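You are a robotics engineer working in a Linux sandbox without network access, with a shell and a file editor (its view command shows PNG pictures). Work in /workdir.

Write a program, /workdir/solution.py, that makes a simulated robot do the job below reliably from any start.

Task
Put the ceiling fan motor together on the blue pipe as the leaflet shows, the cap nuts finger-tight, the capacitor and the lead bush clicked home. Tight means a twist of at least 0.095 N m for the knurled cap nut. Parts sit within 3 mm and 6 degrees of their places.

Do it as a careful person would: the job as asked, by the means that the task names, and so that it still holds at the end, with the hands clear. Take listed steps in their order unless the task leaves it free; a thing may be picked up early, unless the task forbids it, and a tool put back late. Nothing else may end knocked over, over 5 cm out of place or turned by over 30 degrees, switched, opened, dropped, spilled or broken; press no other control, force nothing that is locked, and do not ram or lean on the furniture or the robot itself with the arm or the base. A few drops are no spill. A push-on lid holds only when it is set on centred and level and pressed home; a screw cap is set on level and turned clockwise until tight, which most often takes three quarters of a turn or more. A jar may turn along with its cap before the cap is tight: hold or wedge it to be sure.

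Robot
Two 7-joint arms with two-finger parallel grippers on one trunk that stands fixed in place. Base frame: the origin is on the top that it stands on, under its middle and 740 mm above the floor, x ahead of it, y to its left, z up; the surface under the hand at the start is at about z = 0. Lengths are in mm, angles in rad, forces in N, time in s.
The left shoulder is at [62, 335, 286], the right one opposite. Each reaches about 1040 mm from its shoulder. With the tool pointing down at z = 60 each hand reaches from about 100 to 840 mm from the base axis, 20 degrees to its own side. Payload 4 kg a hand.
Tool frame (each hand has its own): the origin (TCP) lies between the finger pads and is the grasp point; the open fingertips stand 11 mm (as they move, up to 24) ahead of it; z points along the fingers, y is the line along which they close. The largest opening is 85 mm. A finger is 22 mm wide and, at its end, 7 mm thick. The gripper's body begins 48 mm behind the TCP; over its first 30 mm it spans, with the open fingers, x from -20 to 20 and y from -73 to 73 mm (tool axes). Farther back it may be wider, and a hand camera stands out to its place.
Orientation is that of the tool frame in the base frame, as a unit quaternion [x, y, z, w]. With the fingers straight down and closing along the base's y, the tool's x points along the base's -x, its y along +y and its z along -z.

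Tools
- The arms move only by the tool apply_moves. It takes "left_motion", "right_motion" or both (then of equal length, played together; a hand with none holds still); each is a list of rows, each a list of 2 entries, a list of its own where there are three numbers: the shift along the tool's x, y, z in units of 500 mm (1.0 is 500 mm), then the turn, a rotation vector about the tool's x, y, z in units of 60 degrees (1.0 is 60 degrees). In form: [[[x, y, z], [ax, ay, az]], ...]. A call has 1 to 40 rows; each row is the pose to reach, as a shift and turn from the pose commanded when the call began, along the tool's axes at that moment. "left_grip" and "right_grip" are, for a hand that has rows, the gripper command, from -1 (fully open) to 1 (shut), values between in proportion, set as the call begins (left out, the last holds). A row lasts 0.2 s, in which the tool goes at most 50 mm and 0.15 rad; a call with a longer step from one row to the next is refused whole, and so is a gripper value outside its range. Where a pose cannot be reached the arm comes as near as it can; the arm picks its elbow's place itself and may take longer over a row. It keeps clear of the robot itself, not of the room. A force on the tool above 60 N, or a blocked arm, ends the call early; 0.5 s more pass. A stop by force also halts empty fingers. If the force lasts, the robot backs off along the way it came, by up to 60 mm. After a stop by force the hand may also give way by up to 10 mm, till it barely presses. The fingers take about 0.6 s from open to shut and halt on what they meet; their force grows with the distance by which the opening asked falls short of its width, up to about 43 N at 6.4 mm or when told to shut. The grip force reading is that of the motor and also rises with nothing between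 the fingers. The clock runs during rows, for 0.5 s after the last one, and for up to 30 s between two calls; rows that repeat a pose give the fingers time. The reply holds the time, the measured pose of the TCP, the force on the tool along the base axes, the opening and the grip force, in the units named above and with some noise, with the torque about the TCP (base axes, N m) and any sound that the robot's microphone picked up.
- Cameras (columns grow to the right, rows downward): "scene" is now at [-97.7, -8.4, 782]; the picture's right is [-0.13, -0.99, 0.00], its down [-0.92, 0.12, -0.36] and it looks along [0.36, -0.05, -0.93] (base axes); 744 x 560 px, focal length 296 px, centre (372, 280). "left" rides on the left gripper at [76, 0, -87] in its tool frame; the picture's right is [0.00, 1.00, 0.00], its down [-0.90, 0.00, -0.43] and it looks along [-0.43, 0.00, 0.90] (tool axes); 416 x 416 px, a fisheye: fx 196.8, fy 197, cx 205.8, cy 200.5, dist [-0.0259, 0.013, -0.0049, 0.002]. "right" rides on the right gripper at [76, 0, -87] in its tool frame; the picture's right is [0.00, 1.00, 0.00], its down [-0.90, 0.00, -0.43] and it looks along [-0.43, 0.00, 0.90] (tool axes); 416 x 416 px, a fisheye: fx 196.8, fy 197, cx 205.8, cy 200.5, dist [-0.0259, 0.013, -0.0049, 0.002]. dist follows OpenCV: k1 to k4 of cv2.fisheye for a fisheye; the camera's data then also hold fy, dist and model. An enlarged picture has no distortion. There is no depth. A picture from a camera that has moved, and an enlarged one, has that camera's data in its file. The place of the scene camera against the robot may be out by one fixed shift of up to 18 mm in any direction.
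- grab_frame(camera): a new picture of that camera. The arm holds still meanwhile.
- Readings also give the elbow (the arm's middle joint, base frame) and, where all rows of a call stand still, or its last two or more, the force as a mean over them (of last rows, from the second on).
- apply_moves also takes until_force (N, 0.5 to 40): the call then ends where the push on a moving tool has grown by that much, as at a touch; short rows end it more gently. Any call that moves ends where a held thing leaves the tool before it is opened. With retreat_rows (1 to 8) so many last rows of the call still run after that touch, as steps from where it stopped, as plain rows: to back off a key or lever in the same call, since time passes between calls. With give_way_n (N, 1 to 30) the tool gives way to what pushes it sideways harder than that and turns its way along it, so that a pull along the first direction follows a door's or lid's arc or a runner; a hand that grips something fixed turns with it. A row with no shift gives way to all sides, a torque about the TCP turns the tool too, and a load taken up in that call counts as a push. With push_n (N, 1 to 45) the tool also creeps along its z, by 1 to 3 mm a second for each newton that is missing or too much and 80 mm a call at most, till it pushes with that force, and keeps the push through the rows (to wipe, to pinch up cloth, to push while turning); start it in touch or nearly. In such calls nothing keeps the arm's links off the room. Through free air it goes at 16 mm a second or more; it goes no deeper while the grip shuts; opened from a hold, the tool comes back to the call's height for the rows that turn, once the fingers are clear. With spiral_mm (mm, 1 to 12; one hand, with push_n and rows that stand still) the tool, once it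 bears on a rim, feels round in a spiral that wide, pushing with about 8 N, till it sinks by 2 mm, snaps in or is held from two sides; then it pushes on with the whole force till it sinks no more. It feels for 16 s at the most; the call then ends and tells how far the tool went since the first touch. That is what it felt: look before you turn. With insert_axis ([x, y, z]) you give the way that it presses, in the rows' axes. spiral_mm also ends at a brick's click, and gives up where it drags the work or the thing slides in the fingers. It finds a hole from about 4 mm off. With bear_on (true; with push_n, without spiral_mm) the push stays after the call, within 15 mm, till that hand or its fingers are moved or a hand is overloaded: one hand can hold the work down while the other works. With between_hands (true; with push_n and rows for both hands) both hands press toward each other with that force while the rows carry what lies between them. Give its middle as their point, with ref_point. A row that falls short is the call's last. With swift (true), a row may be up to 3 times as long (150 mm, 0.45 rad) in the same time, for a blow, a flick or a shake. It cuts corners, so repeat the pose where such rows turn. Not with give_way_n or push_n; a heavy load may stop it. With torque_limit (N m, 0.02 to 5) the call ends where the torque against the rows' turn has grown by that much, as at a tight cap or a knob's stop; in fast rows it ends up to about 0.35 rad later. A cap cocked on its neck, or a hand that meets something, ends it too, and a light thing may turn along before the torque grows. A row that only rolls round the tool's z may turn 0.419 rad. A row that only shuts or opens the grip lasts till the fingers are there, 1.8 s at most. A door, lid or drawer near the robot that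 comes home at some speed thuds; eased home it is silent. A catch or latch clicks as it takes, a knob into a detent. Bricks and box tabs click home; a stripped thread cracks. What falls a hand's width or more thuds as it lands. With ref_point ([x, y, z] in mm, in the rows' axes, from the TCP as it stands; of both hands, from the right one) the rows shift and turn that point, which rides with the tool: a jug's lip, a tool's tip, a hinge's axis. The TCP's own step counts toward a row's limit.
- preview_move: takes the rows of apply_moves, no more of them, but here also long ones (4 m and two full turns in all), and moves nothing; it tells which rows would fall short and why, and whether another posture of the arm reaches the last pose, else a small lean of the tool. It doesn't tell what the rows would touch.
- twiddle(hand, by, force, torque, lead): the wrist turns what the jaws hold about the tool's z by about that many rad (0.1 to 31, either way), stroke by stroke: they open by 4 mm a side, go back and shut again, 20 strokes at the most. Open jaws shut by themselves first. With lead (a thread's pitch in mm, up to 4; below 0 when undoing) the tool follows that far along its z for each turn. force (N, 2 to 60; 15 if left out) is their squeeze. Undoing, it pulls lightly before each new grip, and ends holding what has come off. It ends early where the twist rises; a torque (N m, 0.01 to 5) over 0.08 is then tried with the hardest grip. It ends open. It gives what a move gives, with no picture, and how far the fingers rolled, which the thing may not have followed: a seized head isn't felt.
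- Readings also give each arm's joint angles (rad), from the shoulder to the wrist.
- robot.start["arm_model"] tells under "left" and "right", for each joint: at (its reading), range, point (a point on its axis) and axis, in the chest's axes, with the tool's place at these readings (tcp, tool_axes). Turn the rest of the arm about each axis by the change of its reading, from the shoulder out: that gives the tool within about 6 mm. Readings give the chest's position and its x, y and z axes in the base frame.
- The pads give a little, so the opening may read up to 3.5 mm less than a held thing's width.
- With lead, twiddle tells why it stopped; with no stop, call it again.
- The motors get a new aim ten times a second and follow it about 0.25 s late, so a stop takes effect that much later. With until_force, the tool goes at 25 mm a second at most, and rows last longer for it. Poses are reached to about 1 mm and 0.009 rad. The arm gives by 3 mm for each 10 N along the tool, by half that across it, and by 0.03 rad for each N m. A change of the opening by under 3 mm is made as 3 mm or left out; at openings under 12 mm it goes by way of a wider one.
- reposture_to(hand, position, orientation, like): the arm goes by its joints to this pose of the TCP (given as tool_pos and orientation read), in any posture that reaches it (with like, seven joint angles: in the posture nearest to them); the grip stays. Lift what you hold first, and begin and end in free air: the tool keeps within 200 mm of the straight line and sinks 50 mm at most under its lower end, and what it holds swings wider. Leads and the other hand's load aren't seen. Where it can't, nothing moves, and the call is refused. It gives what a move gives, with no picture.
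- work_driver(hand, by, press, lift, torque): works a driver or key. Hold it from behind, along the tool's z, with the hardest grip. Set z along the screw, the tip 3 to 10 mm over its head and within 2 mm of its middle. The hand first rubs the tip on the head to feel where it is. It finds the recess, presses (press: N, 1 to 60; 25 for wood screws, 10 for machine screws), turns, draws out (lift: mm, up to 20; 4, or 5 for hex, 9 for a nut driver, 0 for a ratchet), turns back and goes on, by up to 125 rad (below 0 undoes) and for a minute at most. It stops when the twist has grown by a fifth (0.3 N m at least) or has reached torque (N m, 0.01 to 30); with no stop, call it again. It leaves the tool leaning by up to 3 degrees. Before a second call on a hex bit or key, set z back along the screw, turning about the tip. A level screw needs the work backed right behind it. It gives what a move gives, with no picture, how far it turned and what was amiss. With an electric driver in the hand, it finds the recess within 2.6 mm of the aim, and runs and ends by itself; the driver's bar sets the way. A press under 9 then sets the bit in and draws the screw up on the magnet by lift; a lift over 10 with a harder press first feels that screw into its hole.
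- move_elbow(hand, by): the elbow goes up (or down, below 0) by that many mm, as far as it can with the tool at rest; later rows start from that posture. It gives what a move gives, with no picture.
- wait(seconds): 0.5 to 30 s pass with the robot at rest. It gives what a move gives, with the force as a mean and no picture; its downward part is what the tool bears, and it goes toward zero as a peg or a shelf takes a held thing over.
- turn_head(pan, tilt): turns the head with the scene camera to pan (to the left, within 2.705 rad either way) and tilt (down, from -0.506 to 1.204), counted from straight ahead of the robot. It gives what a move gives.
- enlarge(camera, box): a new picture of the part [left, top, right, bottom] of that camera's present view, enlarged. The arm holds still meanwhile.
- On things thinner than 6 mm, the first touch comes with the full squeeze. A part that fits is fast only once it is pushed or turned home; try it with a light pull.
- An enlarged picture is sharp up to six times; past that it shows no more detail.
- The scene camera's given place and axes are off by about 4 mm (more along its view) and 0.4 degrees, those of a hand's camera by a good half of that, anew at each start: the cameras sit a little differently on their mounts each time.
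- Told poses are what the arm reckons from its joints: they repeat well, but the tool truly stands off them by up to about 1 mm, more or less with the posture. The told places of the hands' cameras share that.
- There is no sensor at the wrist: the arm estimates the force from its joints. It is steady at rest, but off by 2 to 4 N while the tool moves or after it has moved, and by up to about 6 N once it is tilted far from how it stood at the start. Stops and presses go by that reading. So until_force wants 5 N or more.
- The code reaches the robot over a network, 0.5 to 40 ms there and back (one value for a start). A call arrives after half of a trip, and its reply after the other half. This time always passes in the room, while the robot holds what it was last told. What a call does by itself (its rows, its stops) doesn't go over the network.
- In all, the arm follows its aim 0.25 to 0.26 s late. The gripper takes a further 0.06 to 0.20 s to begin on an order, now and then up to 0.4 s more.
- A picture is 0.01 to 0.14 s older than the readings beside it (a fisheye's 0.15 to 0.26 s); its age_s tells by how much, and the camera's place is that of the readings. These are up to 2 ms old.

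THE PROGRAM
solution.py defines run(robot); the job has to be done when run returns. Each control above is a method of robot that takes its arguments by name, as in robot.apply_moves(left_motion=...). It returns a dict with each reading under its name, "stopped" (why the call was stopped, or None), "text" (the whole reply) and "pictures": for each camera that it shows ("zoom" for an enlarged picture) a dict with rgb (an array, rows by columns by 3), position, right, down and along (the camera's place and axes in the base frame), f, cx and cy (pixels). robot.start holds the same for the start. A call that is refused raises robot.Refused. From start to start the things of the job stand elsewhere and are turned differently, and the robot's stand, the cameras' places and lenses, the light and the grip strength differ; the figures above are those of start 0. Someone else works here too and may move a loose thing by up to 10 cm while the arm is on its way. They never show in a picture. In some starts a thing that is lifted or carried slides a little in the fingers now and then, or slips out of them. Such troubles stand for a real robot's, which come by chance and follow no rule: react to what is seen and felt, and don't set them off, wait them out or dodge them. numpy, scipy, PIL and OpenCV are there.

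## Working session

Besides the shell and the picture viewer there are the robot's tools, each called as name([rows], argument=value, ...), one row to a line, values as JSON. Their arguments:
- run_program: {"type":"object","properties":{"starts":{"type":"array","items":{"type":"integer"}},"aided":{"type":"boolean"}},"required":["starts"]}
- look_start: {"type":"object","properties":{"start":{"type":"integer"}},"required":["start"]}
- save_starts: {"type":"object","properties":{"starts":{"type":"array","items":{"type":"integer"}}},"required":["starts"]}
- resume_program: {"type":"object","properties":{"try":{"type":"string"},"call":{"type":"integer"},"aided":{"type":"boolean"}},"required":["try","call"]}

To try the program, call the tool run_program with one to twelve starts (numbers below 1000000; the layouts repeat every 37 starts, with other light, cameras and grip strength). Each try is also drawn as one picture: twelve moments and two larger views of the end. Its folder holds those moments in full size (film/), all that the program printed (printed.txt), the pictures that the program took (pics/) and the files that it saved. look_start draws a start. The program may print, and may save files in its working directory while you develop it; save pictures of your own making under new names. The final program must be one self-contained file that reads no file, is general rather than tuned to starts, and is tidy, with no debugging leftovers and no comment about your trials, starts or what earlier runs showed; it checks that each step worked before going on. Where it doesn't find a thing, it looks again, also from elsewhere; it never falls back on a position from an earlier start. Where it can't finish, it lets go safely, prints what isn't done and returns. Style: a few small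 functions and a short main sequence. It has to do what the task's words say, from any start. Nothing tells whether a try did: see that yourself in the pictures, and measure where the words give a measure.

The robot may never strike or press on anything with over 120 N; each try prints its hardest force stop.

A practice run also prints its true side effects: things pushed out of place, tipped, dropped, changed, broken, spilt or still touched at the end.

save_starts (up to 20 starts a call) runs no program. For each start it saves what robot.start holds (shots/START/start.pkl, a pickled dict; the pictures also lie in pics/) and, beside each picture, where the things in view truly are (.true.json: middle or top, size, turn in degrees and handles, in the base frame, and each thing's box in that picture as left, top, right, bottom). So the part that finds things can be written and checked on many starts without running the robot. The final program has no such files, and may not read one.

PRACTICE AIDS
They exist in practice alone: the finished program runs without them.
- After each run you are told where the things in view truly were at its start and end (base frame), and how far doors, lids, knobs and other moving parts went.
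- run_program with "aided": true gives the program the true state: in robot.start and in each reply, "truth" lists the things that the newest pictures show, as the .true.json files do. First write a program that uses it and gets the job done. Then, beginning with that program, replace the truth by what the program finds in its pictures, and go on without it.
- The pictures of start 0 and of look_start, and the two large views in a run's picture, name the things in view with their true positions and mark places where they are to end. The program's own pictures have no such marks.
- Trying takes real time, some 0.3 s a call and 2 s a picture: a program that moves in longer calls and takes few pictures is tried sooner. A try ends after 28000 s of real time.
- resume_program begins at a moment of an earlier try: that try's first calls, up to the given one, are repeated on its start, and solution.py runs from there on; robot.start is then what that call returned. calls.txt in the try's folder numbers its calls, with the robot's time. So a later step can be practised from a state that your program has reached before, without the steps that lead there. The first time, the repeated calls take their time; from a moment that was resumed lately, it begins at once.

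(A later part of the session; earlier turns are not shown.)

```bash
cd /workdir; ls; ls src dev runs; wc -l src/*; cat build.sh; cat src/a_geometry.py src/b_parts.py
```

```text
__pycache__
build.sh
dev
pics
runs
shots
solution.py
src
start0
dev:
base0.py
base1.py
base2.py
exp_all.py
exp_head.py
exp_lib.py
fake.py
hooks.py
lib.py
mont.py
ortho.py
util.py
vis1.py

runs:
002_start0
003_start0
004_start0
005_start12
006_start16
006_start2
007_start0
008_start18
009_start18
010_start18
011_start18
012_start18
013_start18
014_start18
015_start0
015_start1
015_start12
015_start13
015_start16
015_start17
015_start3
015_start4
015_start5
015_start6
015_start7
015_start9
016_start0
016_start16
016_start4
016_start9
017_start0
017_start2
017_start8
017_start9
018_start0
018_start1
018_start12
018_start4

src:
a_geometry.py
b_parts.py
c_vision.py
d_arm.py
e_bench.py
f_steps.py
g_shop.py
   97 src/a_geometry.py
  150 src/b_parts.py
  218 src/c_vision.py
  139 src/d_arm.py
  118 src/e_bench.py
  151 src/f_steps.py
  528 src/g_shop.py
 1401 total
#!/bin/bash
# build.sh final | dev | fast  [steps to do] [cap on troubles]
cd /workdir
cat src/*.py | sed -e :a -e '/^\n*$/{$d;N;ba' -e '}' > solution.py
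if [ "$1" != final ]; then (echo; echo "FAST, UPTO, CAP = $([ "$1" = fast ] && echo True || echo False), ${2:-None}, ${3:-10}"; cat dev/hooks.py) >> solution.py; fi
python3 -m py_compile solution.py && wc -l solution.py
"""Puts the ceiling fan motor together on the blue pipe, in the order of its leaflet.

Lengths are in mm and angles in rad. A pose is a 4 x 4 matrix in the base frame. The pose
of a part has its origin in the middle of the part's foot and its z along the part's axis.
"""
from dataclasses import dataclass, replace
from itertools import product

import cv2
import numpy as np
from numpy.linalg import inv
from scipy.ndimage import gaussian_filter1d
from scipy.spatial.transform import Rotation

UP = np.array([0., 0., 1.])
FULL_TURN = tuple(np.arange(24) * np.pi / 12)


class Failed(Exception):
    """A move or a step did not work."""


class Missing(Failed):
    """No part was found that can be taken."""


# ---------------------------------------------------------------- poses

def shift(x=0., y=0., z=0.):
    return np.array([[1, 0, 0, x], [0, 1, 0, y], [0, 0, 1, z], [0, 0, 0, 1.]])


def turn(x=0., y=0., z=0.):
    pose = np.eye(4)
    pose[:3, :3] = cv2.Rodrigues(np.array([x, y, z], float))[0]
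    return pose


def at(pose):
    return pose[:3, 3]


def spin(pose):
    return Rotation.from_matrix(pose[:3, :3]).as_rotvec()


def heading(pose):
    return np.arctan2(pose[1, 0], pose[0, 0])


def carry(pose, points):
    return np.asarray(points) @ pose[:3, :3].T + at(pose)


def length(vectors):
    return np.linalg.norm(vectors, axis=-1)


def unit(vectors):
    return vectors / length(vectors)[..., None]


def apart(a, b):
    """Distance between two poses, seen from above."""
    return length(at(a)[:2] - at(b)[:2])


def alike(a, b, distance, angle):
    return length(at(a) - at(b)) < distance and np.trace(a[:3, :3].T @ b[:3, :3]) > 1 + 2 * np.cos(angle)


def at_height(pose, z):
    return shift(z=z - pose[2, 3]) @ pose


def pointing(yaw, lean=0.):
    """Fingers down with the hand camera towards yaw; a positive lean raises the camera."""
    return turn(z=yaw) @ turn(y=-lean) @ np.diag([1., -1, -1, 1])


def ring(radius, x=0., count=16):
    angles = np.arange(count) * 2 * np.pi / count
    return np.column_stack([x + radius * np.cos(angles), radius * np.sin(angles)])


def disc(radius):
    return np.vstack([ring(radius, count=10), ring(radius / 2, count=5)])


def patch(xs, ys):
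    return np.array(list(product(xs, ys)), float)


def raised(points, z):
    return np.column_stack([points, np.full(len(points), z)])


# ---------------------------------------------------------------- the things on the table

@dataclass
class Kind:
    """What a thing looks like, what room it takes and how it is held."""
    solids: tuple             # upright tubes: x, y, inner radius, outer radius, bottom, top
    level: float              # height of the marks
    marks: tuple = ()         # (colour, points seen from above), the first round; '-red' is any but red
    yaws: tuple = (0.,)       # headings that look different
    least: float = .5         # how well the marks must agree
    edges: tuple = ()
    width: float = 0.         # between the pads
    grip: float = 2.          # height of the fingertips over the foot
    sides: tuple = FULL_TURN  # where the hand camera may be
    leans: tuple = (0, .17, -.17, .35, -.35, .52, -.52, .75, -.75)
    lean: float = .55         # how far the hand may lean against the axis while fitting it

    @property
    def radius(self):
        return max(np.hypot(x, y) + outer for x, y, _, outer, _, _ in self.solids)

    @property
    def height(self):
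        return max(solid[-1] for solid in self.solids)


def rod(radius, top, x=0., y=0., bottom=0.):
    return x, y, -1e3, radius, bottom, top


def edge(contrast, *profile, xy=(0, 0)):
    """The outline of a turned shape, a profile of (radius, height); a radius below 0 is a hole's."""
    return np.array(contrast), np.array(profile, float), np.array([*xy, 0.])


LIGHT, RED, BRASS, BLUE, STEEL = np.array([[.6, .6, .6], [.8, -.8, 0], [.4, .4, -.8], [-.6, 0, .6], [0, .5, .8]])
PIPE = np.array([-.8, .3, .5])
STUDS = 53.4 * np.array([(1, 1), (-1, -1), (1, -1), (-1, 1)])
STUD_ENDS = tuple(edge(STEEL, (2.4, 59.5), (3, 58.9), (3, 52), xy=xy) for xy in STUDS)
ON_PIPE = 38.    # height of the housing's foot
CUP = 31.5       # from the shaft to the cup of the clip
HALF_TURN = tuple(np.arange(36) * np.pi / 36)

LEAFLET = Kind(
    (rod(100, 0),), 10, yaws=tuple(np.radians(a + b) for a in range(0, 360, 90) for b in range(-15, 16, 3)),
    marks=(('neutral', disc(8)), ('neutral', patch((-6, 4), range(-195, 196, 15))),
           ('table', patch((-22,), range(-195, 196, 15))), ('table', patch((-10, 0), (-240, 240)))))
KINDS = {
    'pipe': Kind(
        ((0, 0, 59.5, 69.5, 0, 48.5), *(rod(14, 4, x) for x in (-82, 82))), 48.5,
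        edges=(edge(PIPE, (69.5, 0), (69.5, 48.5)), edge(-LIGHT, (59.5, 48.5)), edge(-PIPE, (-59.5, 0), (-59.5, 48.5)))),
    'housing': Kind(
        (rod(69, 6), (0, 0, 56.5, 69, 0, 45), (0, 0, 56.5, 83, 32, 45), *(rod(3, 60, *xy, 45) for xy in STUDS)), 45,
        width=42, grip=7, leans=(0,),
        marks=(('brown', ring(75, count=32)), ('grey', ring(61, count=32)), ('-brown', ring(92))),
        edges=(edge(RED, (83, 45)), edge(-RED, (66.2, 45)), edge(LIGHT, (21.05, 12)))),
    'cover': Kind(
        (rod(83, 3.6), rod(63, 11), rod(23, 24)), 3, width=45, grip=13,
        marks=(('brown', np.vstack([ring(79, count=32), ring(32)])), ('-brown', ring(88, count=32))),
        edges=(edge(RED, (83, 0), (83, 3.5)), edge(LIGHT, (22.5, 24)),
               *(edge(-RED, (-3.6, 0), (-3.6, 3.5), xy=xy) for xy in STUDS))),
    'stator': Kind(
        (rod(56, 40), rod(7, 118)), 36, width=12, grip=74,
        edges=(edge(-LIGHT, (3.4, 118)), edge(LIGHT, (11.15, 37)))),
    'leaning stator': Kind(
        (rod(56, 60), rod(35, 122)), 36, least=.42, width=12, grip=74,
        marks=(('warm', np.vstack([ring(46, count=32), ring(31)])), ('-warm', disc(18)), ('-warm', ring(66)))),
    'rail': Kind(
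        tuple(rod(24, 11, x) for x in range(-60, 61, 30)), 6, yaws=HALF_TURN,
        marks=(('warm', disc(10)), ('warm', patch(range(-72, 73, 12), (-16, 16))),
               ('-warm', patch(range(-72, 73, 12), (-29, 29))), ('-warm', patch((-90, 90), (-10, 0, 10))))),
    'rest': Kind(
        (rod(35, 25),), 25,
        marks=(('wood', ring(29)), ('wood', ring(25)), ('wood', ring(18)), ('table', ring(48)))),
    'clip': Kind(
        (rod(11, 16), rod(17, 16, CUP)), 16, yaws=tuple(np.arange(48) * np.pi / 24), width=21, grip=3,
        marks=(('white', ring(8.5)), ('white', ring(15, CUP)), ('-white', disc(3)),
               ('-white', np.vstack([ring(15)[3:-2], ring(21, CUP)[np.r_[-5:6]]]))),
        edges=(edge(LIGHT, (10.5, 16)), edge(-LIGHT, (6.3, 16)), edge(LIGHT, (16.7, 16), xy=(CUP, 0))),
        sides=tuple(np.radians((-20, 0, 20, 160, 180, 200)))),
    'capacitor': Kind(
        (rod(13.5, 48),), 48, width=27, grip=26, lean=.1,
        marks=(('white', ring(12.5)), ('neutral', disc(9)), ('-white', disc(9)), ('-neutral', ring(19)),
               ('table', ring(40))),
        edges=(edge(-LIGHT, (11.4, 48)),)),
    'lying capacitor': Kind(
        tuple(rod(15, 27, x) for x in (-13, 0, 13)), 17, yaws=HALF_TURN, width=27, grip=4, sides=(0, np.pi),
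        marks=(('grey', disc(9)), ('white', patch(range(-20, 21, 5), (-4, 4))),
               ('grey', patch(range(-20, 21, 5), (-9, 9))), ('table', patch(range(-20, 21, 5), (-19, 19))),
               ('-white', patch((-29, 29), (-8, 0, 8))))),
    'blue bearing': Kind(
        (rod(17.5, 11),), 11, width=35,
        marks=(('blue', ring(12.5)), ('-blue', ring(20)), ('-blue', disc(5))),
        edges=(edge(-BLUE, (10.4, 11)), edge(BLUE, (14.7, 11)))),
    'black bearing': Kind(
        (rod(16, 10),), 10, width=32, grip=4,
        marks=(('dark', ring(11)), ('grey', ring(14.6)), ('-dark', ring(7.4)), ('-dark', ring(23))),
        edges=(edge(LIGHT, (8.8, 10)), edge(-LIGHT, (13.2, 10)))),
    'spacer': Kind(
        (rod(11, 9),), 9, width=22,
        marks=(('brass', ring(9.6)), ('-brass', ring(20)), ('-brass', disc(4))),
        edges=(edge(BRASS, (11, 0), (11, 9)), edge(-LIGHT, (8.2, 9)))),
    'bush': Kind(
        (rod(10, 14),), 7, least=.8, width=20, grip=3, lean=.1,
        marks=(('dark', disc(8)), ('-dark', ring(18)), ('-neutral', ring(21))),
        edges=(edge(-LIGHT, (10, 0), (10, 13), (9, 14)), edge(-LIGHT, (3, 14)))),
    'nut': Kind(
        (rod(7, 15),), 7, width=13.5, grip=3.5, lean=.1,
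        marks=(('brass', disc(5)), ('-brass', ring(14))),
        edges=(edge(BRASS, (6.9, 0), (6.9, 8), (6.7, 10), (5.9, 12.2), (4.5, 13.8), (2.4, 14.8), (0, 15)),)),
    'washer': Kind(
        (rod(7, 3),), 18, width=14, grip=-4, sides=(0, np.pi), lean=.8,
        marks=(('red', ring(5.2)), ('-red', ring(11))),
        edges=(edge(RED, (7.1, 0), (7.1, 3)), edge(-RED, (-3.3, 0), (-3.3, 3)))),
}
HOUSING_ON_PIPE = replace(KINDS['housing'], level=ON_PIPE + KINDS['housing'].level)


@dataclass(eq=False)
class Thing:
    name: str
    pose: np.ndarray
    score: float = 1.

    @property
    def kind(self):
        return KINDS[self.name]

    @property
    def part(self):
        """Its name, however it lies."""
        return self.name.replace('lying ', '').replace('leaning ', '')

    def stands_for(self, old):
        """Whether this is a new sight of an old thing."""
        distance = apart(self.pose, old.pose)
        return distance < old.kind.radius + 15 if self.part == old.part else distance < 8 and 'rail' not in (self.name, old.name)

    def solids(self):
        """Its tubes in the base frame."""
        tubes = np.array(self.kind.solids, float)
        middles = carry(self.pose, raised(tubes[:, :2], 0))
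        return np.column_stack([middles[:, :2], tubes[:, 2:4], tubes[:, 4:] + self.pose[2, 3]])

    def rims(self):
        """Points round it and under it."""
        rims = [raised(ring(outer, x, 12), min(top, 30)) for x, _, _, outer, _, top in self.kind.solids]
        return carry(self.pose, np.vstack([*rims, np.zeros(3)]))
```

```bash
cd /workdir; cat src/c_vision.py
```

```text
# ---------------------------------------------------------------- seeing

def project(view, points):
    rays = np.asarray(points, float) - view['position']
    x, y, z = rays @ view['right'], rays @ view['down'], rays @ view['along']
    scale = 1 / np.maximum(z, 1e-3)
    if view.get('model') == 'fisheye':
        angle = np.arctan2(np.hypot(x, y), z)
        scale = angle * np.polyval([*view['dist'][::-1], 1], angle ** 2) / (np.hypot(x, y) + 1e-9)
    return np.stack([view['cx'] + view['f'] * x * scale, view['cy'] + view['f'] * y * scale], -1)


def carried_view(pose, view):
    axes = {name: pose[:3, :3] @ view[name] for name in ('right', 'down', 'along')}
    return dict(view, position=carry(pose, view['position']), **axes)


def corrected(view, error):
    """The view with its camera shifted and turned by six numbers, in the camera's own axes."""
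    axes = np.array([view['right'], view['down'], view['along']])
    right, down, along = turn(*error[3:])[:3, :3] @ axes
    return dict(view, position=view['position'] + error[:3] @ axes, right=right, down=down, along=along)


def colours_at(view, pixels):
    """Logarithms of red, green and blue at a two-dimensional array of pixels; nan off the picture."""
    pixels = np.clip(pixels - .5, -9, 9999).astype(np.float32)
    return cv2.remap(np.log(view['rgb'].astype(np.float32) + 4), pixels[..., 0], pixels[..., 1],
                     cv2.INTER_LINEAR, borderValue=(np.nan,) * 3)


HUES = {'table': [(-.2, -.24), (-.13, -.33)], 'neutral': [(0, -.08), (-.05, .08)], 'brown': [(.33, -.19)],
        'wood': [(.27, -.52)], 'brass': [(.22, -.95), (0, -.7), (.05, -1.1)], 'copper': [(.58, -.75)],
        'red': [(.74, -.27)], 'blue': [(-.3, .45)], 'pipe': [(-.75, .2)]}


def sort_colours(image):
    """A mask for each colour; hue and brightness are judged against the green of the table."""
    seen = ~np.isnan(image).any(-1)
    image = np.nan_to_num(image)
    hue = image[..., ::2] - image[..., 1:2]
    green = seen & (length(hue - HUES['table'][0]) < .12)
    if green.sum() > 500:
        hue += HUES['table'][0] - np.median(hue[green], 0) + (.02, 0)
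    nearest = np.argmin([np.min([length((hue - h) * (1, .6)) for h in hues], 0) for hues in HUES.values()], 0)
    masks = {name: seen & (nearest == i) for i, name in enumerate(HUES)}
    table = masks['table'].astype(np.float32)
    total, weight = (cv2.blur(cv2.blur(x, (61, 61)), (61, 61)) for x in (image[..., 1] * table, table))
    usual = (image[..., 1] * table).sum() / (table.sum() + 1)
    bright = image[..., 1] - (total + .01 * usual) / (weight + .01)
    masks['dark'] = (masks['neutral'] | masks['table']) & (bright < -.45)
    masks['table'] &= abs(bright) < .45
    masks['grey'] = masks['neutral'] & (bright > -.35)
    masks['white'] = masks['neutral'] & (bright > .3)
    masks['warm'] = masks['copper'] | masks['brown'] | masks['wood'] | masks['red']
    return {name: cv2.GaussianBlur(mask.astype(np.float32), (0, 0), .7) for name, mask in masks.items()}


class Plan:
    """The table seen from straight above, a pixel to the millimetre, sorted into colours."""
    LEVEL = 10.

    def __init__(self, views, low, high):
        self.eye, self.low = views[0]['position'], np.round(low)
        self.xy = np.stack(np.meshgrid(*map(np.arange, self.low, high), indexing='ij'), -1)
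        points = np.dstack([self.xy, np.full(self.xy.shape[:2], self.LEVEL)])
        image = np.full(points.shape, np.nan, np.float32)
        for view in views:
            image = np.where(np.isnan(image), colours_at(view, project(view, points)), image)
        for border in image[0], image[-1], image[:, 0], image[:, -1]:
            border[:] = np.nan
        self.masks = sort_colours(image)

    def read(self, image, points):
        index = np.clip(np.round(points - self.low).astype(int), 0, np.array(image.shape) - 1)
        return image[index[..., 0], index[..., 1]]

    def share(self, colour, points):
        """How much of each set of points (on the last but one axis) has this colour."""
        share = self.read(self.masks[colour.lstrip('-')], points).mean(-1)
        return 1 - share if colour[0] == '-' else share

    def clearance(self, points):
        """How far each point is from all that is not bare table."""
        bare = cv2.blur(self.masks['table'], (7, 7)) > .5
        return self.read(cv2.distanceTransform(bare.astype(np.uint8), cv2.DIST_L2, 3), points)

    def slide(self, xy, level, new_level):
        """Where the line of sight through xy at one height is at another."""
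        return self.eye[:2] + (xy - self.eye[:2]) * (self.eye[2] - new_level) / (self.eye[2] - level)

    def table(self):
        """The lowest and highest x and y of the table top."""
        _, labels, stats, _ = cv2.connectedComponentsWithStats((cv2.blur(self.masks['table'], (9, 9)) > .7).astype(np.uint8))
        points = self.xy[labels == 1 + np.argmax(stats[1:, cv2.CC_STAT_AREA])]
        return self.slide(np.percentile(points, (.2, 99.8), axis=0), self.LEVEL, 0)

    def find(self, kind):
        """(score, pose) of the places that show the marks of this kind, the best first."""
        scale = (self.eye[2] - self.LEVEL) / (self.eye[2] - kind.level)
        (colour, points), step = kind.marks[0], 1 + int(kind.radius // 50)
        size = int(2 * abs(points).max()) + 5
        near = cv2.blur(self.masks[colour], (size, size)) > .06
        near &= cv2.blur(self.masks['table'], (size + 80, size + 80)) > .1
        spots, found = self.xy[::step, ::step][near[::step, ::step]], []
        first = self.share(colour, spots[:, None] + points * scale)
        for yaw in kind.yaws:
            xy, score = spots[first > kind.least], first[first > kind.least]
            for colour, points in kind.marks[1:]:
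                score = score * self.share(colour, xy[:, None] + points @ turn(z=yaw)[:2, :2].T * scale)
                xy, score = xy[score > kind.least], score[score > kind.least]
            found.append(np.column_stack([score, xy, np.full(len(xy), yaw)]))
        found, results = np.vstack(found), []
        while len(found):
            best = found[np.argmax(found[:, 0])]
            same = length(found[:, 1:3] - best[1:3]) < 2 * kind.radius
            top = found[same & (found[:, 0] > .93 * best[0]) & (abs(found[:, 3] - best[3]) < .3)].mean(0)
            results.append((best[0], shift(*self.slide(top[1:3], self.LEVEL, kind.level)) @ turn(z=top[3])))
            found = found[~same]
        return results


def likeliest(views, poses, contrast, inside, outside):
    """Of many poses of a thing, the one at which its points inside stand out most evenly from those outside."""
    poses = np.array(poses)

    def shades(view, points):
        placed = points @ poses[:, :3, :3].transpose(0, 2, 1) + poses[:, None, :3, 3]
        return colours_at(view, project(view, placed)) @ contrast

    pairs = [(shades(view, inside), shades(view, outside)) for view in views]
    clearness = np.min([(a.mean(1) - b.mean(1)) / (a.std(1) + b.std(1) + .2) for a, b in pairs], 0)
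    return poses[np.argmax(np.nan_to_num(clearness, nan=-9))]


def turned_to_studs(views, pose, contrast, height):
    """The pose turned by up to 45 degrees, so that the places of the studs show this contrast."""
    inside, outside = (raised((STUDS[:, None] + points).reshape(-1, 2), height) for points in (disc(2), ring(5.5)))
    return likeliest(views, [pose @ turn(z=yaw) for yaw in np.arange(-.79, .79, .008)], contrast, inside, outside)


def tilted_stator(views, pose):
    """The stator's pose from two views: first the middle of its windings, then the end of its shaft."""
    windings, others = (raised(np.vstack([ring(r, count=24) for r in radii]), 36) for radii in ((31, 43, 49), (21, 62)))
    for step, tilt in (2, .015), (.75, .005):
        places = [shift(x, y, z) @ pose for x, y, z in step * np.array(list(product(range(-12, 13), repeat=3)))]
        middle = likeliest(views, places, RED, windings, others) @ shift(z=36)
        tilts = [middle @ turn(x, y) for x, y in product(tilt * np.arange(-36, 37), repeat=2)]
        poses = [tilted @ shift(z=z - 36) for tilted in tilts for z in (-6, -3, 0, 3, 6)]
        pose = likeliest(views, poses, -LIGHT, raised(disc(2.5), 118), raised(ring(4.6), 118))
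    return pose


POINTS = 60


def outline(view, pose, edges):
    """Points of these edges as the view sees them, with their tangents and contrasts."""
    out = raised(ring(1, count=POINTS), 0) @ pose[:3, :3].T
    along, points = np.cross(pose[:3, 2], out), []
    for _, profile, middle in edges:
        radius, height = profile.T
        stack = carry(pose, middle) + abs(radius)[:, None, None] * out + height[:, None, None] * pose[:3, 2]
        across = np.cross(along, view['position'] - stack.mean(0))
        points.append(stack[np.argmax((stack * across).sum(-1) * np.sign(radius[0]), 0), np.arange(POINTS)])
    return np.vstack(points), np.tile(along, (len(edges), 1)), np.repeat([e[0] for e in edges], POINTS, 0)


def find_edges(view, pose, edges, reach):
    """Where the picture shows each outline point, within reach mm: pixels, normals, found or not.

    The normals are scaled to the error that is expected: a pixel or 0.2 mm."""
    points, tangents, contrasts = outline(view, pose, edges)
    pixels, scale = project(view, points), view['f'] / length(points.mean(0) - view['position'])
    along = unit(project(view, points + .1 * tangents) - pixels)
    normals, span = along[:, ::-1] * (-1, 1), max(2, reach * scale)
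    steps = np.arange(-span - 2, span + 2.1, .5)
    lines = pixels[:, None] + normals[:, None] * steps[:, None]
    profile = np.mean([colours_at(view, lines + k * along[:, None]) for k in (-1.5, 0, 1.5)], 0)
    fall = -np.nan_to_num(gaussian_filter1d((profile * contrasts[:, None]).sum(-1), 2, axis=1, order=1))
    peak = 4 + np.argmax(fall[:, 4:-4], 1)
    before, top, after = (fall[np.arange(len(peak)), peak + k] for k in (-1, 0, 1))
    offset = steps[peak] + np.clip(.25 * (before - after) / np.minimum(before - 2 * top + after, -1e-9), -.5, .5)
    found = (top >= before) & (top >= after) & (top > .015)
    return pixels + normals * offset[:, None], normals / max(1, .2 * scale), found


def fit(model, spread, reach):
    """Fits model(x), a list of (view, pose, edges), to the pictures; x is expected within spread of 0.

    Each edge may also look a little too wide or narrow. Returns x and the share of the outline confirmed."""
    spread, x = np.array(spread, float), np.zeros(len(spread))
    for span in reach * np.array([1, .7, .4, .2, .15, .15]):
        pixels, normals, found = map(np.concatenate, zip(*(find_edges(*m, span) for m in model(x * spread))))

        def miss(x):
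            drawn = np.vstack([project(m[0], outline(*m)[0]) for m in model(x * spread)])
            return ((drawn - pixels) * normals).sum(1)

        left, widths = miss(x), .7 * np.repeat(np.eye(len(found) // POINTS), POINTS, 0)
        slopes = np.column_stack([(miss(x + 1e-3 * d) - left) / 1e-3 for d in np.eye(len(x))] + [widths])
        prior, step = np.pad(x, (0, widths.shape[1])), np.zeros(slopes.shape[1])
        for scale in np.geomspace(2 * max(np.median(abs(left)), 1), 1, 8):
            weight = .2 * found / (1 + ((left + slopes @ step) / scale) ** 2) ** 2
            step = np.linalg.solve(slopes.T @ (weight[:, None] * slopes) + np.eye(len(step)), -slopes.T @ (weight * left) - prior)
        x = x + step[:len(x)]
    return x * spread, np.mean(found & (abs(left + slopes @ step) < 1))


def refine(views, pose, edges, spread, reach=3.):
    """The pose, shifted and turned in its own axes until its edges lie on those in the views, and how well."""
    def moved(x):
        return pose @ shift(*x[:3]) @ turn(*x[3:])

    x, quality = fit(lambda x: [(view, moved(x), edges) for view in views], spread, reach)
    return moved(x), quality
```

```bash
cd /workdir; cat src/d_arm.py
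```

```text
# ---------------------------------------------------------------- an arm

UPPER_ARM, FOREARM, HAND = 420.8, 314.4, 309.5
LIMITS = np.array([3, 2.15, 3, 2.5, 3, 2, 3])
OPEN = 85.


def fingertip(gap):
    """How far the fingertips stand ahead of the TCP."""
    return np.sqrt(56 ** 2 - (gap / 2 - 6.2) ** 2) - 31.8


def hand_balls(poses, gap):
    """Balls (x, y, z, radius) that fill the hand and its camera at each of these poses."""
    half, tip = gap / 2, fingertip(gap)
    finger = (7.3, 3.5, 4, 3.7), (7.3, 3.5, 12, 3.7), (5, 7, 23, 7), (5, 8, 35, 7), (5, 16, 44, 8), (5, 23.5, 53, 8)
    side = [(way * x, half + y, tip - z, radius) for x, y, z, radius in finger for way in (-1, 1)]
    side += [(0, 56 + .12 * gap, -76, 14), (0, 25, -68, 20), (58, 30, -152, 27)]
    middle = [(0, 0, -68, 20), (0, 0, -115, 40), (-35, 0, -102, 22), (45, 0, -110, 25), (81, 0, -99, 22),
              (58, 0, -152, 27), (0, 0, -170, 46), (0, 0, -240, 46), (0, 0, -HAND, 50)]
    balls = np.vstack([side, np.array(side) * (1, -1, 1, 1), middle])
    return np.vstack([np.column_stack([carry(pose, balls[:, :3]), balls[:, 3]]) for pose in poses])


class Arm:
    def __init__(self, robot, side):
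        self.robot, self.side, self.left = robot, side, 1 if side == 'left' else -1
        self.shoulder = np.array([60., 330. * self.left, 286.])
        self.heard_snap = False
        self.call('wait', seconds=.5)
        self.lens = carried_view(inv(self.pose), robot.grab_frame(camera=side)['pictures'][side])
        self.lens_error = np.zeros(6)
        self.load = None    # the thing in the fingers, with its pose in the tool frame
        self.parked = False

    def call(self, control, **arguments):
        """Returns why the control was stopped, if it was."""
        try:
            self.reply = getattr(self.robot, control)(**arguments)
        except self.robot.Refused as refusal:
            raise Failed(f'{control} was refused: {refusal}')
        self.gap = self.reply[f'{self.side}_finger_gap']
        self.pose = shift(*self.reply[f'{self.side}_tool_pos'])
        self.pose[:3, :3] = Rotation.from_quat(self.reply[f'{self.side}_orientation']).as_matrix()
        self.heard_snap |= 'snap' in self.reply['text'].partition('heard:')[2]
        return self.reply['stopped']

    def joints_for(self, pose):
        """Joint angles that reach the pose with the elbow up, or None."""
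        wrist = at(pose) - HAND * pose[:3, 2] - self.shoulder
        reach, swing = length(wrist), np.arctan2(wrist[1], wrist[0])
        if not 250 < reach < 730:
            return None
        shoulder = np.arccos(wrist[2] / reach) - np.arccos((UPPER_ARM ** 2 + reach ** 2 - FOREARM ** 2) / (2 * UPPER_ARM * reach))
        elbow = np.arccos((reach ** 2 - UPPER_ARM ** 2 - FOREARM ** 2) / (2 * UPPER_ARM * FOREARM))
        hand = (turn(z=swing) @ turn(y=shoulder + elbow)).T @ pose @ turn(z=np.pi)
        way = 1 if hand[0, 2] >= 0 else -1
        return np.array([swing, shoulder, 0, elbow, np.arctan2(way * hand[1, 2], way * hand[0, 2]),
                         way * np.arccos(np.clip(hand[2, 2], -1, 1)), np.arctan2(way * hand[2, 1], -way * hand[2, 0])])

    def pose_for(self, joints):
        swing, shoulder, _, elbow, twist, bend, roll = joints
        wrist = shift(*self.shoulder) @ turn(z=swing) @ turn(y=shoulder) @ shift(z=UPPER_ARM) @ turn(y=elbow) @ shift(z=FOREARM)
        return wrist @ turn(z=twist) @ turn(y=bend) @ turn(z=roll - np.pi) @ shift(z=HAND)

    def swung(self, pose, share):
        """The pose swung round the shoulder, from straight ahead (share 0) to where it is (share 1)."""
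        x, y, _ = at(pose) - HAND * pose[:3, 2] - self.shoulder
        return shift(*self.shoulder) @ turn(z=(share - 1) * np.arctan2(y, x)) @ shift(*-self.shoulder) @ pose

    def jump(self, pose):
        """Goes to the pose by the joints, and back again if it meets something."""
        signs = (-1, 1, 1, 1, 1, 1, 1) if self.left > 0 else (1, 1, -1, 1, -1, 1, -1)
        joints, start = self.joints_for(pose), self.pose
        if joints is None:
            raise Failed('the arm cannot get there')
        self.parked = False
        stopped = self.reposture(pose, like=(joints * signs).tolist())
        if stopped and 'left the tool' not in stopped:
            self.reposture(start)
        if stopped:
            raise Failed(stopped)

    def reposture(self, pose, **like):
        return self.call('reposture_to', hand=self.side, position=at(pose).tolist(),
                         orientation=Rotation.from_matrix(pose[:3, :3]).as_quat().tolist(), **like)

    def rows(self, poses):
        changes = [inv(self.pose) @ pose for pose in poses]
        return {f'{self.side}_motion': [[(at(c) / 500).tolist(), (spin(c) * 3 / np.pi).tolist()] for c in changes]}

    def line(self, goal, step):
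        change = inv(self.pose) @ goal
        count = min(int(max(length(at(change)) / step, length(spin(change)) / .14)) + 1, 39)
        return [self.pose @ shift(*at(change) * t) @ turn(*spin(change) * t) for t in np.arange(1, count + 1) / count]

    def move(self, goal, step=40.):
        """Goes to the pose in a straight line through free air."""
        stopped = self.call('apply_moves', **self.rows(self.line(goal, step) + [goal]))
        if stopped or not alike(self.pose, goal, 6, .06):
            raise Failed(stopped or 'the arm fell short')

    def feel(self, goal, force=7., step=2.):
        """Goes slowly towards the pose until it meets this force."""
        self.call('apply_moves', until_force=force, **self.rows(self.line(goal, step)))

    def spiral(self):
        """Feels round for the way down."""
        self.call('apply_moves', push_n=10, spiral_mm=4, insert_axis=(-self.pose[2, :3]).tolist(), **self.rows([self.pose]))

    def can_follow(self, poses):
        return 'fall short' not in self.robot.preview_move(**self.rows(poses))['text']

    def grip(self, gap):
        if abs(gap - self.gap) > 3:
            self.call('apply_moves', **{f'{self.side}_grip': 1 - 2 * gap / OPEN}, **self.rows([self.pose]))

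    def holds(self, kind):
        return kind.width - 4.5 < self.gap < kind.width + 2.5

    def foot(self):
        """How high the foot of the load is."""
        return (self.pose @ self.load.pose)[2, 3]

    def camera(self, pose):
        return carried_view(pose, self.lens)

    def look(self, points):
        """An enlarged picture of these points from the hand's camera."""
        pixels = project(self.camera(self.pose), points)
        middle = np.clip((pixels.max(0) + pixels.min(0)) / 2, 35, 381)
        half = max(35, np.ptp(pixels, axis=0).max() / 2 + 12)
        box = np.clip([*(middle - half), *(middle + half)], 0, 416)
        return corrected(self.robot.enlarge(camera=self.side, box=box.tolist())['pictures']['zoom'], self.lens_error)

    def look_at(self, pose, edges):
        return self.look(outline(self.camera(self.pose), pose, edges)[0])
```

```bash
cd /workdir; cat src/e_bench.py src/f_steps.py
```

```text
# ---------------------------------------------------------------- what is known of the table

ROBOT = np.array([rod(52, 75), rod(34, 135, 36, bottom=100), rod(35, 200, -10), rod(40, 400, -45, bottom=200),
                  rod(52, 340, 60, 330), rod(52, 340, 60, -330)])


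class Bench:
    def __init__(self, plan):
        housings, leaflets = plan.find(HOUSING_ON_PIPE), plan.find(LEAFLET)
        if not housings or not leaflets:
            raise Failed('the housing or the leaflet is not to be seen')
        self.leaflet, self.walls = leaflets[0][1], plan.table()
        self.set_site(housings[0][1] @ turn(z=np.round(heading(self.leaflet) / (np.pi / 2) - 1) * np.pi / 2))
        self.loose = []
        self.unseen = self.spots = np.zeros((0, 2))
        self.clearance = np.zeros(0)

    def set_site(self, pose):
        """Notes where the empty housing stands on the pipe; its x is towards the right of the leaflet."""
        self.site, self.housing = at_height(pose, 0), Thing('housing', at_height(pose, ON_PIPE))
        self.fixed = [Thing('pipe', self.site), self.housing]

    def room(self, balls, loose):
        """The distance from each ball to each obstacle: tubes, the leaflet on its easel, and the walls."""
        x, y, inner, outer, bottom, top = np.vstack([ROBOT] + [thing.solids() for thing in self.fixed + loose]).T
        radial = np.hypot(balls[:, :1] - x, balls[:, 1:2] - y)
        side, level = np.maximum(inner - radial, radial - outer), np.maximum(bottom - balls[:, 2:3], balls[:, 2:3] - top)
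        tubes = np.where((side > 0) & (level > 0), np.hypot(side, level), np.maximum(side, level))
        x, y, z = carry(inv(self.leaflet), balls[:, :3]).T
        leaflet = np.max([.5 * z - .866 * (x + 16), abs(y) - 222, z - 268, x - 190], 0)
        walls = np.minimum(balls[:, :2] - self.walls[0] + (100, 0), self.walls[1] - balls[:, :2]).min(1)
        return np.column_stack([tubes, leaflet, np.where(balls[:, 2] > 30, walls, 999)]) - balls[:, 3:]

    def room_at(self, places, height, loose):
        return self.room(raised(raised(places, height), 0), loose).min(1)

    def others(self, thing):
        """What the hand has to keep clear of when it takes this thing."""
        return [other for other in self.loose if other is not thing and (thing.name, other.name) != ('washer', 'rail')]

    def hidden(self, eye, point, loose):
        line = point + (eye - point) * np.linspace(.1, 1, 120)[:, None] ** 2
        return self.room(raised(line, 0), loose)[:, :-1].min() < 0

    def update(self, plan):
        """Takes in the things that the plan shows, and forgets those whose places it shows bare."""
        found = []
        for name, kind in KINDS.items():
            for score, pose in plan.find(kind) if kind.marks else ():
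                mark = at(pose) + kind.level * UP
                if not self.hidden(plan.eye, mark, found) and self.room(raised([mark], 4), found).min() > 0:
                    found.append(self.settled(Thing(name, pose, score), plan, found + self.loose))
        self.loose = found + [
            old for old in self.loose if not any(new.stands_for(old) for new in found)
            and plan.share('table', plan.slide(at(old.pose)[:2], old.kind.level, plan.LEVEL) + disc(old.kind.radius)) < .9]
        self.unseen = self.unseen[plan.share('table', plan.slide(self.unseen, 0, plan.LEVEL)[:, None] + disc(6)) < .6]

    def settled(self, thing, plan, known):
        """The thing at its height: the housing may be on the pipe, and a washer on the ridge of its rail."""
        xy = at(thing.pose)[:2]
        if thing.name == 'housing':
            on_pipe = shift(*plan.slide(xy, thing.kind.level, HOUSING_ON_PIPE.level), ON_PIPE)
            thing.pose = (on_pipe if apart(on_pipe, self.site) < 40 else thing.pose) @ turn(z=heading(self.site))
        if thing.name == 'washer':
            rails = [rail for rail in known if rail.name == 'rail'
                     and (abs(carry(inv(rail.pose), np.append(xy, 0))[:2]) < (90, 12)).all()]
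            thing.pose = (shift(*xy, 15) @ turn(z=heading(rails[0].pose)) if rails
                          else shift(*plan.slide(xy, thing.kind.level, 3)))
        return thing

    def start_over(self, plan):
        """Takes in a plan of the whole table."""
        self.walls, self.leaflet = plan.table(), (plan.find(LEAFLET) or [(0, self.leaflet)])[0][1]
        cells, self.spots = (patch(*(np.arange(low + 20, high - 15, step) for low, high in self.walls.T)) for step in (10, 25))
        x, y, _ = carry(inv(self.leaflet), raised(cells, 0)).T
        self.unseen = cells[((x < -25) | (abs(y) > 240)) & (length(cells) > 100)]
        self.update(plan)
        sure = [thing for thing in self.loose if thing.score > .65 or thing.kind.radius > 20]
        self.unseen = self.unseen[(self.room_at(self.unseen, 2, sure) > 7) & (self.room_at(self.unseen, 40, []) > 5)]
        self.clearance = plan.clearance(self.spots)

    def hiding_place(self):
        """Places that no camera has seen, the middle of them first; wide ones near the housing are likeliest."""
        near = length(self.unseen[:, None] - self.unseen) < 70
        best = np.argmax(np.minimum(near.sum(1), 50) - length(self.unseen - at(self.site)[:2]) / 8)
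        others = self.unseen[near[best]]
        return np.vstack([self.unseen[best], others[::1 + len(others) // 8]])

    def mark_seen(self, eye, middle):
        distances = length(self.unseen - middle)
        self.unseen = self.unseen[[d > 125 or self.hidden(eye, np.append(xy, 5), self.loose)
                                   for xy, d in zip(self.unseen, distances)]]

    def free_spots(self, radius):
        """(cost, xy) of the best bare places for a thing this big."""
        room = np.min([self.clearance, *(self.room_at(self.spots, z, self.loose) for z in (2, 40))], 0) - radius
        away = length(self.spots - at(self.site)[:2]) - radius
        costs = away / 60 + np.maximum(50 - room, 0) / 4 + np.maximum(200 - self.spots[:, 0], 0) / 20
        costs[(room < 8) | (away < 120)] = np.inf
        return [(costs[i], self.spots[i]) for i in np.argsort(costs)[:80] if costs[i] < np.inf]

    def count(self, name):
        return sum(thing.part == name for thing in self.loose)

    def lacks(self, names):
        """Whether fewer parts are known than this list names."""
        return any(self.count(name) < names.count(name) for name in names)

    def in_the_way(self, name):
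        """The parts that may crowd the one of this name, or cover it if it is not known, the likeliest first."""
        wanted = [thing for thing in self.loose if thing.part == name]
        others = [thing for thing in self.loose if thing.kind.width and thing.part != name]
        if not wanted:
            return sorted((thing for thing in others if thing.kind.radius > 50), key=lambda thing: thing.kind.radius)
        gaps = {thing: apart(thing.pose, wanted[0].pose) - thing.kind.radius for thing in others}
        return sorted((thing for thing in others if gaps[thing] < 70), key=gaps.get)


# ---------------------------------------------------------------- the steps of the leaflet

@dataclass(eq=False)
class Step:
    """Heights are those of the part's foot; xy and the guide are in the frame of the site."""
    name: str
    home: float = 0.          # where it ends
    held: float = 0.          # where it comes to rest in the fingers
    entry: float = 0.         # where it can first meet something
    guide: tuple = ()         # edges to aim it by, and their height
    xy: tuple = (0., 0.)
    yaws: tuple = FULL_TURN   # the headings it may have
    slack: float = 2.         # how much higher it may seem to rest
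    finish: str = ''
    aside: Thing = None       # instead of all that: this thing is to be moved to a free place

    def seat(self, site, yaw):
        return site @ shift(*self.xy, self.home) @ turn(z=yaw)

    def takes(self, thing):
        return thing.part == self.name and (not self.aside or apart(thing.pose, self.aside.pose) < thing.kind.radius + 25)


FLANGE, SHAFT = (KINDS['housing'].edges + STUD_ENDS, ON_PIPE), (KINDS['stator'].edges[:1], 44.7)
HOUSING = Step('housing', ON_PIPE, ON_PIPE, 49, (KINDS['pipe'].edges, 0), yaws=(0.,), slack=3)
STEPS = (
    Step('black bearing', 44, 46.5, 98, FLANGE),
    Step('stator', 45, 45, 98, (KINDS['black bearing'].edges, 44), slack=5),
    Step('spacer', 82, 91, 163, SHAFT, slack=5),
    Step('blue bearing', 91, 92.5, 163, SHAFT, slack=5),
    Step('cover', 83, 83, 163, FLANGE, yaws=FULL_TURN[::6], slack=3),
    *(Step('washer', 86.6, 91, 98, ((end,), ON_PIPE), xy, slack=3) for xy, end in zip(STUDS, STUD_ENDS)),
    *(Step('nut', 90, 96, 98, ((end,), ON_PIPE), xy, finish='screw') for xy, end in zip(STUDS, STUD_ENDS)),
    Step('clip', 111, 111, 163, SHAFT, yaws=(0.,)),
    Step('capacitor', 114, 118.8, 163, (KINDS['clip'].edges, 111), (CUP, 0), finish='click'),
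    Step('bush', 153, 153.8, 163, SHAFT, finish='click'))
SMALL_PARTS = [step.name for step in STEPS if KINDS[step.name].radius < 50 and step.name != 'washer']


# ---------------------------------------------------------------- choosing how to go about it

CLEAR = 190.    # fingertips and loads travel at this height
SPARE = 12.     # the fingers open this much wider than the part


@dataclass
class Grasp:
    arm: Arm
    thing: Thing       # as it is known on the table
    part: Thing        # as it will be held: a lying capacitor may be taken as one that is to stand
    grip: np.ndarray   # the tool in the part's frame
    firm: bool         # if not, it is by the edge of the pads, and only good for getting the part out of a corner

    @property
    def pose(self):
        return self.part.pose @ self.grip

    @property
    def gap(self):
        return self.part.kind.width + (SPARE if self.firm else SPARE / 2)

    @property
    def load(self):
        return Thing(self.part.name.replace('leaning ', ''), inv(self.grip))


def grip_pose(kind, side, lean, depth, inset):
    """The tool in the frame of a part; the lower corner of the fingertips is this high and this far off the axis."""
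    tips = shift(np.sign(lean) * (11 * np.cos(lean) - inset), 0, depth + 11 * abs(np.sin(lean)))
    return turn(z=side) @ tips @ pointing(0, lean) @ shift(z=-fingertip(kind.width))


def ways_to_hold(thing):
    """(cost, part, grip, firm) of each way to take a thing."""
    kind, lying = thing.kind, thing.name == 'lying capacitor'
    depth = max(kind.grip, .5 - thing.pose[2, 3])
    for side, lean in product(kind.sides, kind.leans):
        inset = min(11 * np.cos(lean), 2.5 / max(np.tan(abs(lean)), 1e-6))
        cost = 15 * lying + 2 * (lean != 0) + 12 * lean ** 2 * (1 + 3 * (depth > kind.grip))
        yield cost, thing, grip_pose(kind, side, lean, depth, inset), True
    if thing.part in SMALL_PARTS:
        for side, lean in product(kind.sides, (.17, .26, .35, -.17, -.26, -.35)):
            yield 25 + 15 * lying, thing, grip_pose(kind, side, lean, 1, 17), False
    if lying:
        for end, lean in product((0, np.pi), (1.13, .96, .8)):
            part = Thing('capacitor', thing.pose @ turn(z=end) @ shift(-24, 0, 13.5) @ turn(y=np.pi / 2))
            yield 5 * (1.13 - lean), part, shift(z=24) @ pointing(0, lean) @ shift(z=5.5 - fingertip(27)), True


def lifted(pose, load=None):
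    """The pose raised until the fingertips and the load are at travelling height."""
    lowest = min(carry(pose, (0, 0, 24))[2], (pose @ load.pose)[2, 3] if load else np.inf)
    return shift(z=max(0, CLEAR - lowest)) @ pose


def way_to_pick(grasp):
    """The grasp, the pose from which it is aimed, and the one above that."""
    hover = grasp.pose @ shift(z=-60)
    return [grasp.pose, hover, lifted(hover, grasp.load)]


def way_to_fit(seat, step, load):
    """The pose with the load at rest, one over it, one from which the guide is seen past the load, and one above."""
    rest, over = (at_height(seat, z) @ inv(load.pose) for z in (step.held, step.entry + 25))
    aside = shift(*unit(over[:2, 0]) * -(load.kind.solids[0][3] + 15)) @ over
    return [rest, over, aside, lifted(aside, load)]


def between(path, count=5):
    return [shift(*(at(b) - at(a)) * t) @ a for a, b in zip(path, path[1:]) for t in np.arange(count) / count] + path[-1:]


def load_balls(poses, load):
    return raised(np.vstack([Thing(load.name, pose @ load.pose).rims() for pose in poses]), 0)


def crowding(bench, balls, loose):
    """A cost for coming near things; infinite on touching one."""
    room = bench.room(balls, loose).min(0)
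    return np.inf if room.min() < -1.5 else .15 * (np.maximum(12 - room, 0) ** 2).sum()


def path_cost(bench, arm, path, gap, loose):
    """What speaks against taking the hand through these poses, the last of them first; infinite if it cannot."""
    joints = [arm.joints_for(pose) for pose in path]
    if any(q is None or (abs(q) > LIMITS).any() for q in joints):
        return np.inf
    balls = hand_balls(between(path), gap)
    if (balls[:, 2] - 1.2 * balls[:, 3]).min() < -1.5:
        return np.inf
    now = None if arm.parked else arm.joints_for(arm.pose)
    strain = max(0, (np.abs(joints) - LIMITS + .3).max()) + max(0, .55 - min(q[3] for q in joints))
    cost = crowding(bench, balls, loose) + 20 * strain + 10 * max(0, np.ptp(joints, axis=0).max() - .9)
    if joints[-1][0] * arm.left > 1.2:
        swing = hand_balls([arm.swung(path[-1], share) for share in np.arange(.3, 1, .1)], gap)
        cost += 4 + min(30, crowding(bench, swing + (0, 0, 0, 10), []))
    return cost + (3 if now is None else .3 * abs(joints[-1] - now).max()) + .2 * abs(joints[0][6])


def cheapest(options, further_cost):
    """The best of the (cost, option) pairs once the further cost is added, or None."""
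    best, least = None, np.inf
    for cost, option in sorted(options, key=lambda pair: pair[0]):
        if cost >= least:
            break
        cost += further_cost(option, least - cost)
        if cost < least:
            best, least = option, cost
    return best
```

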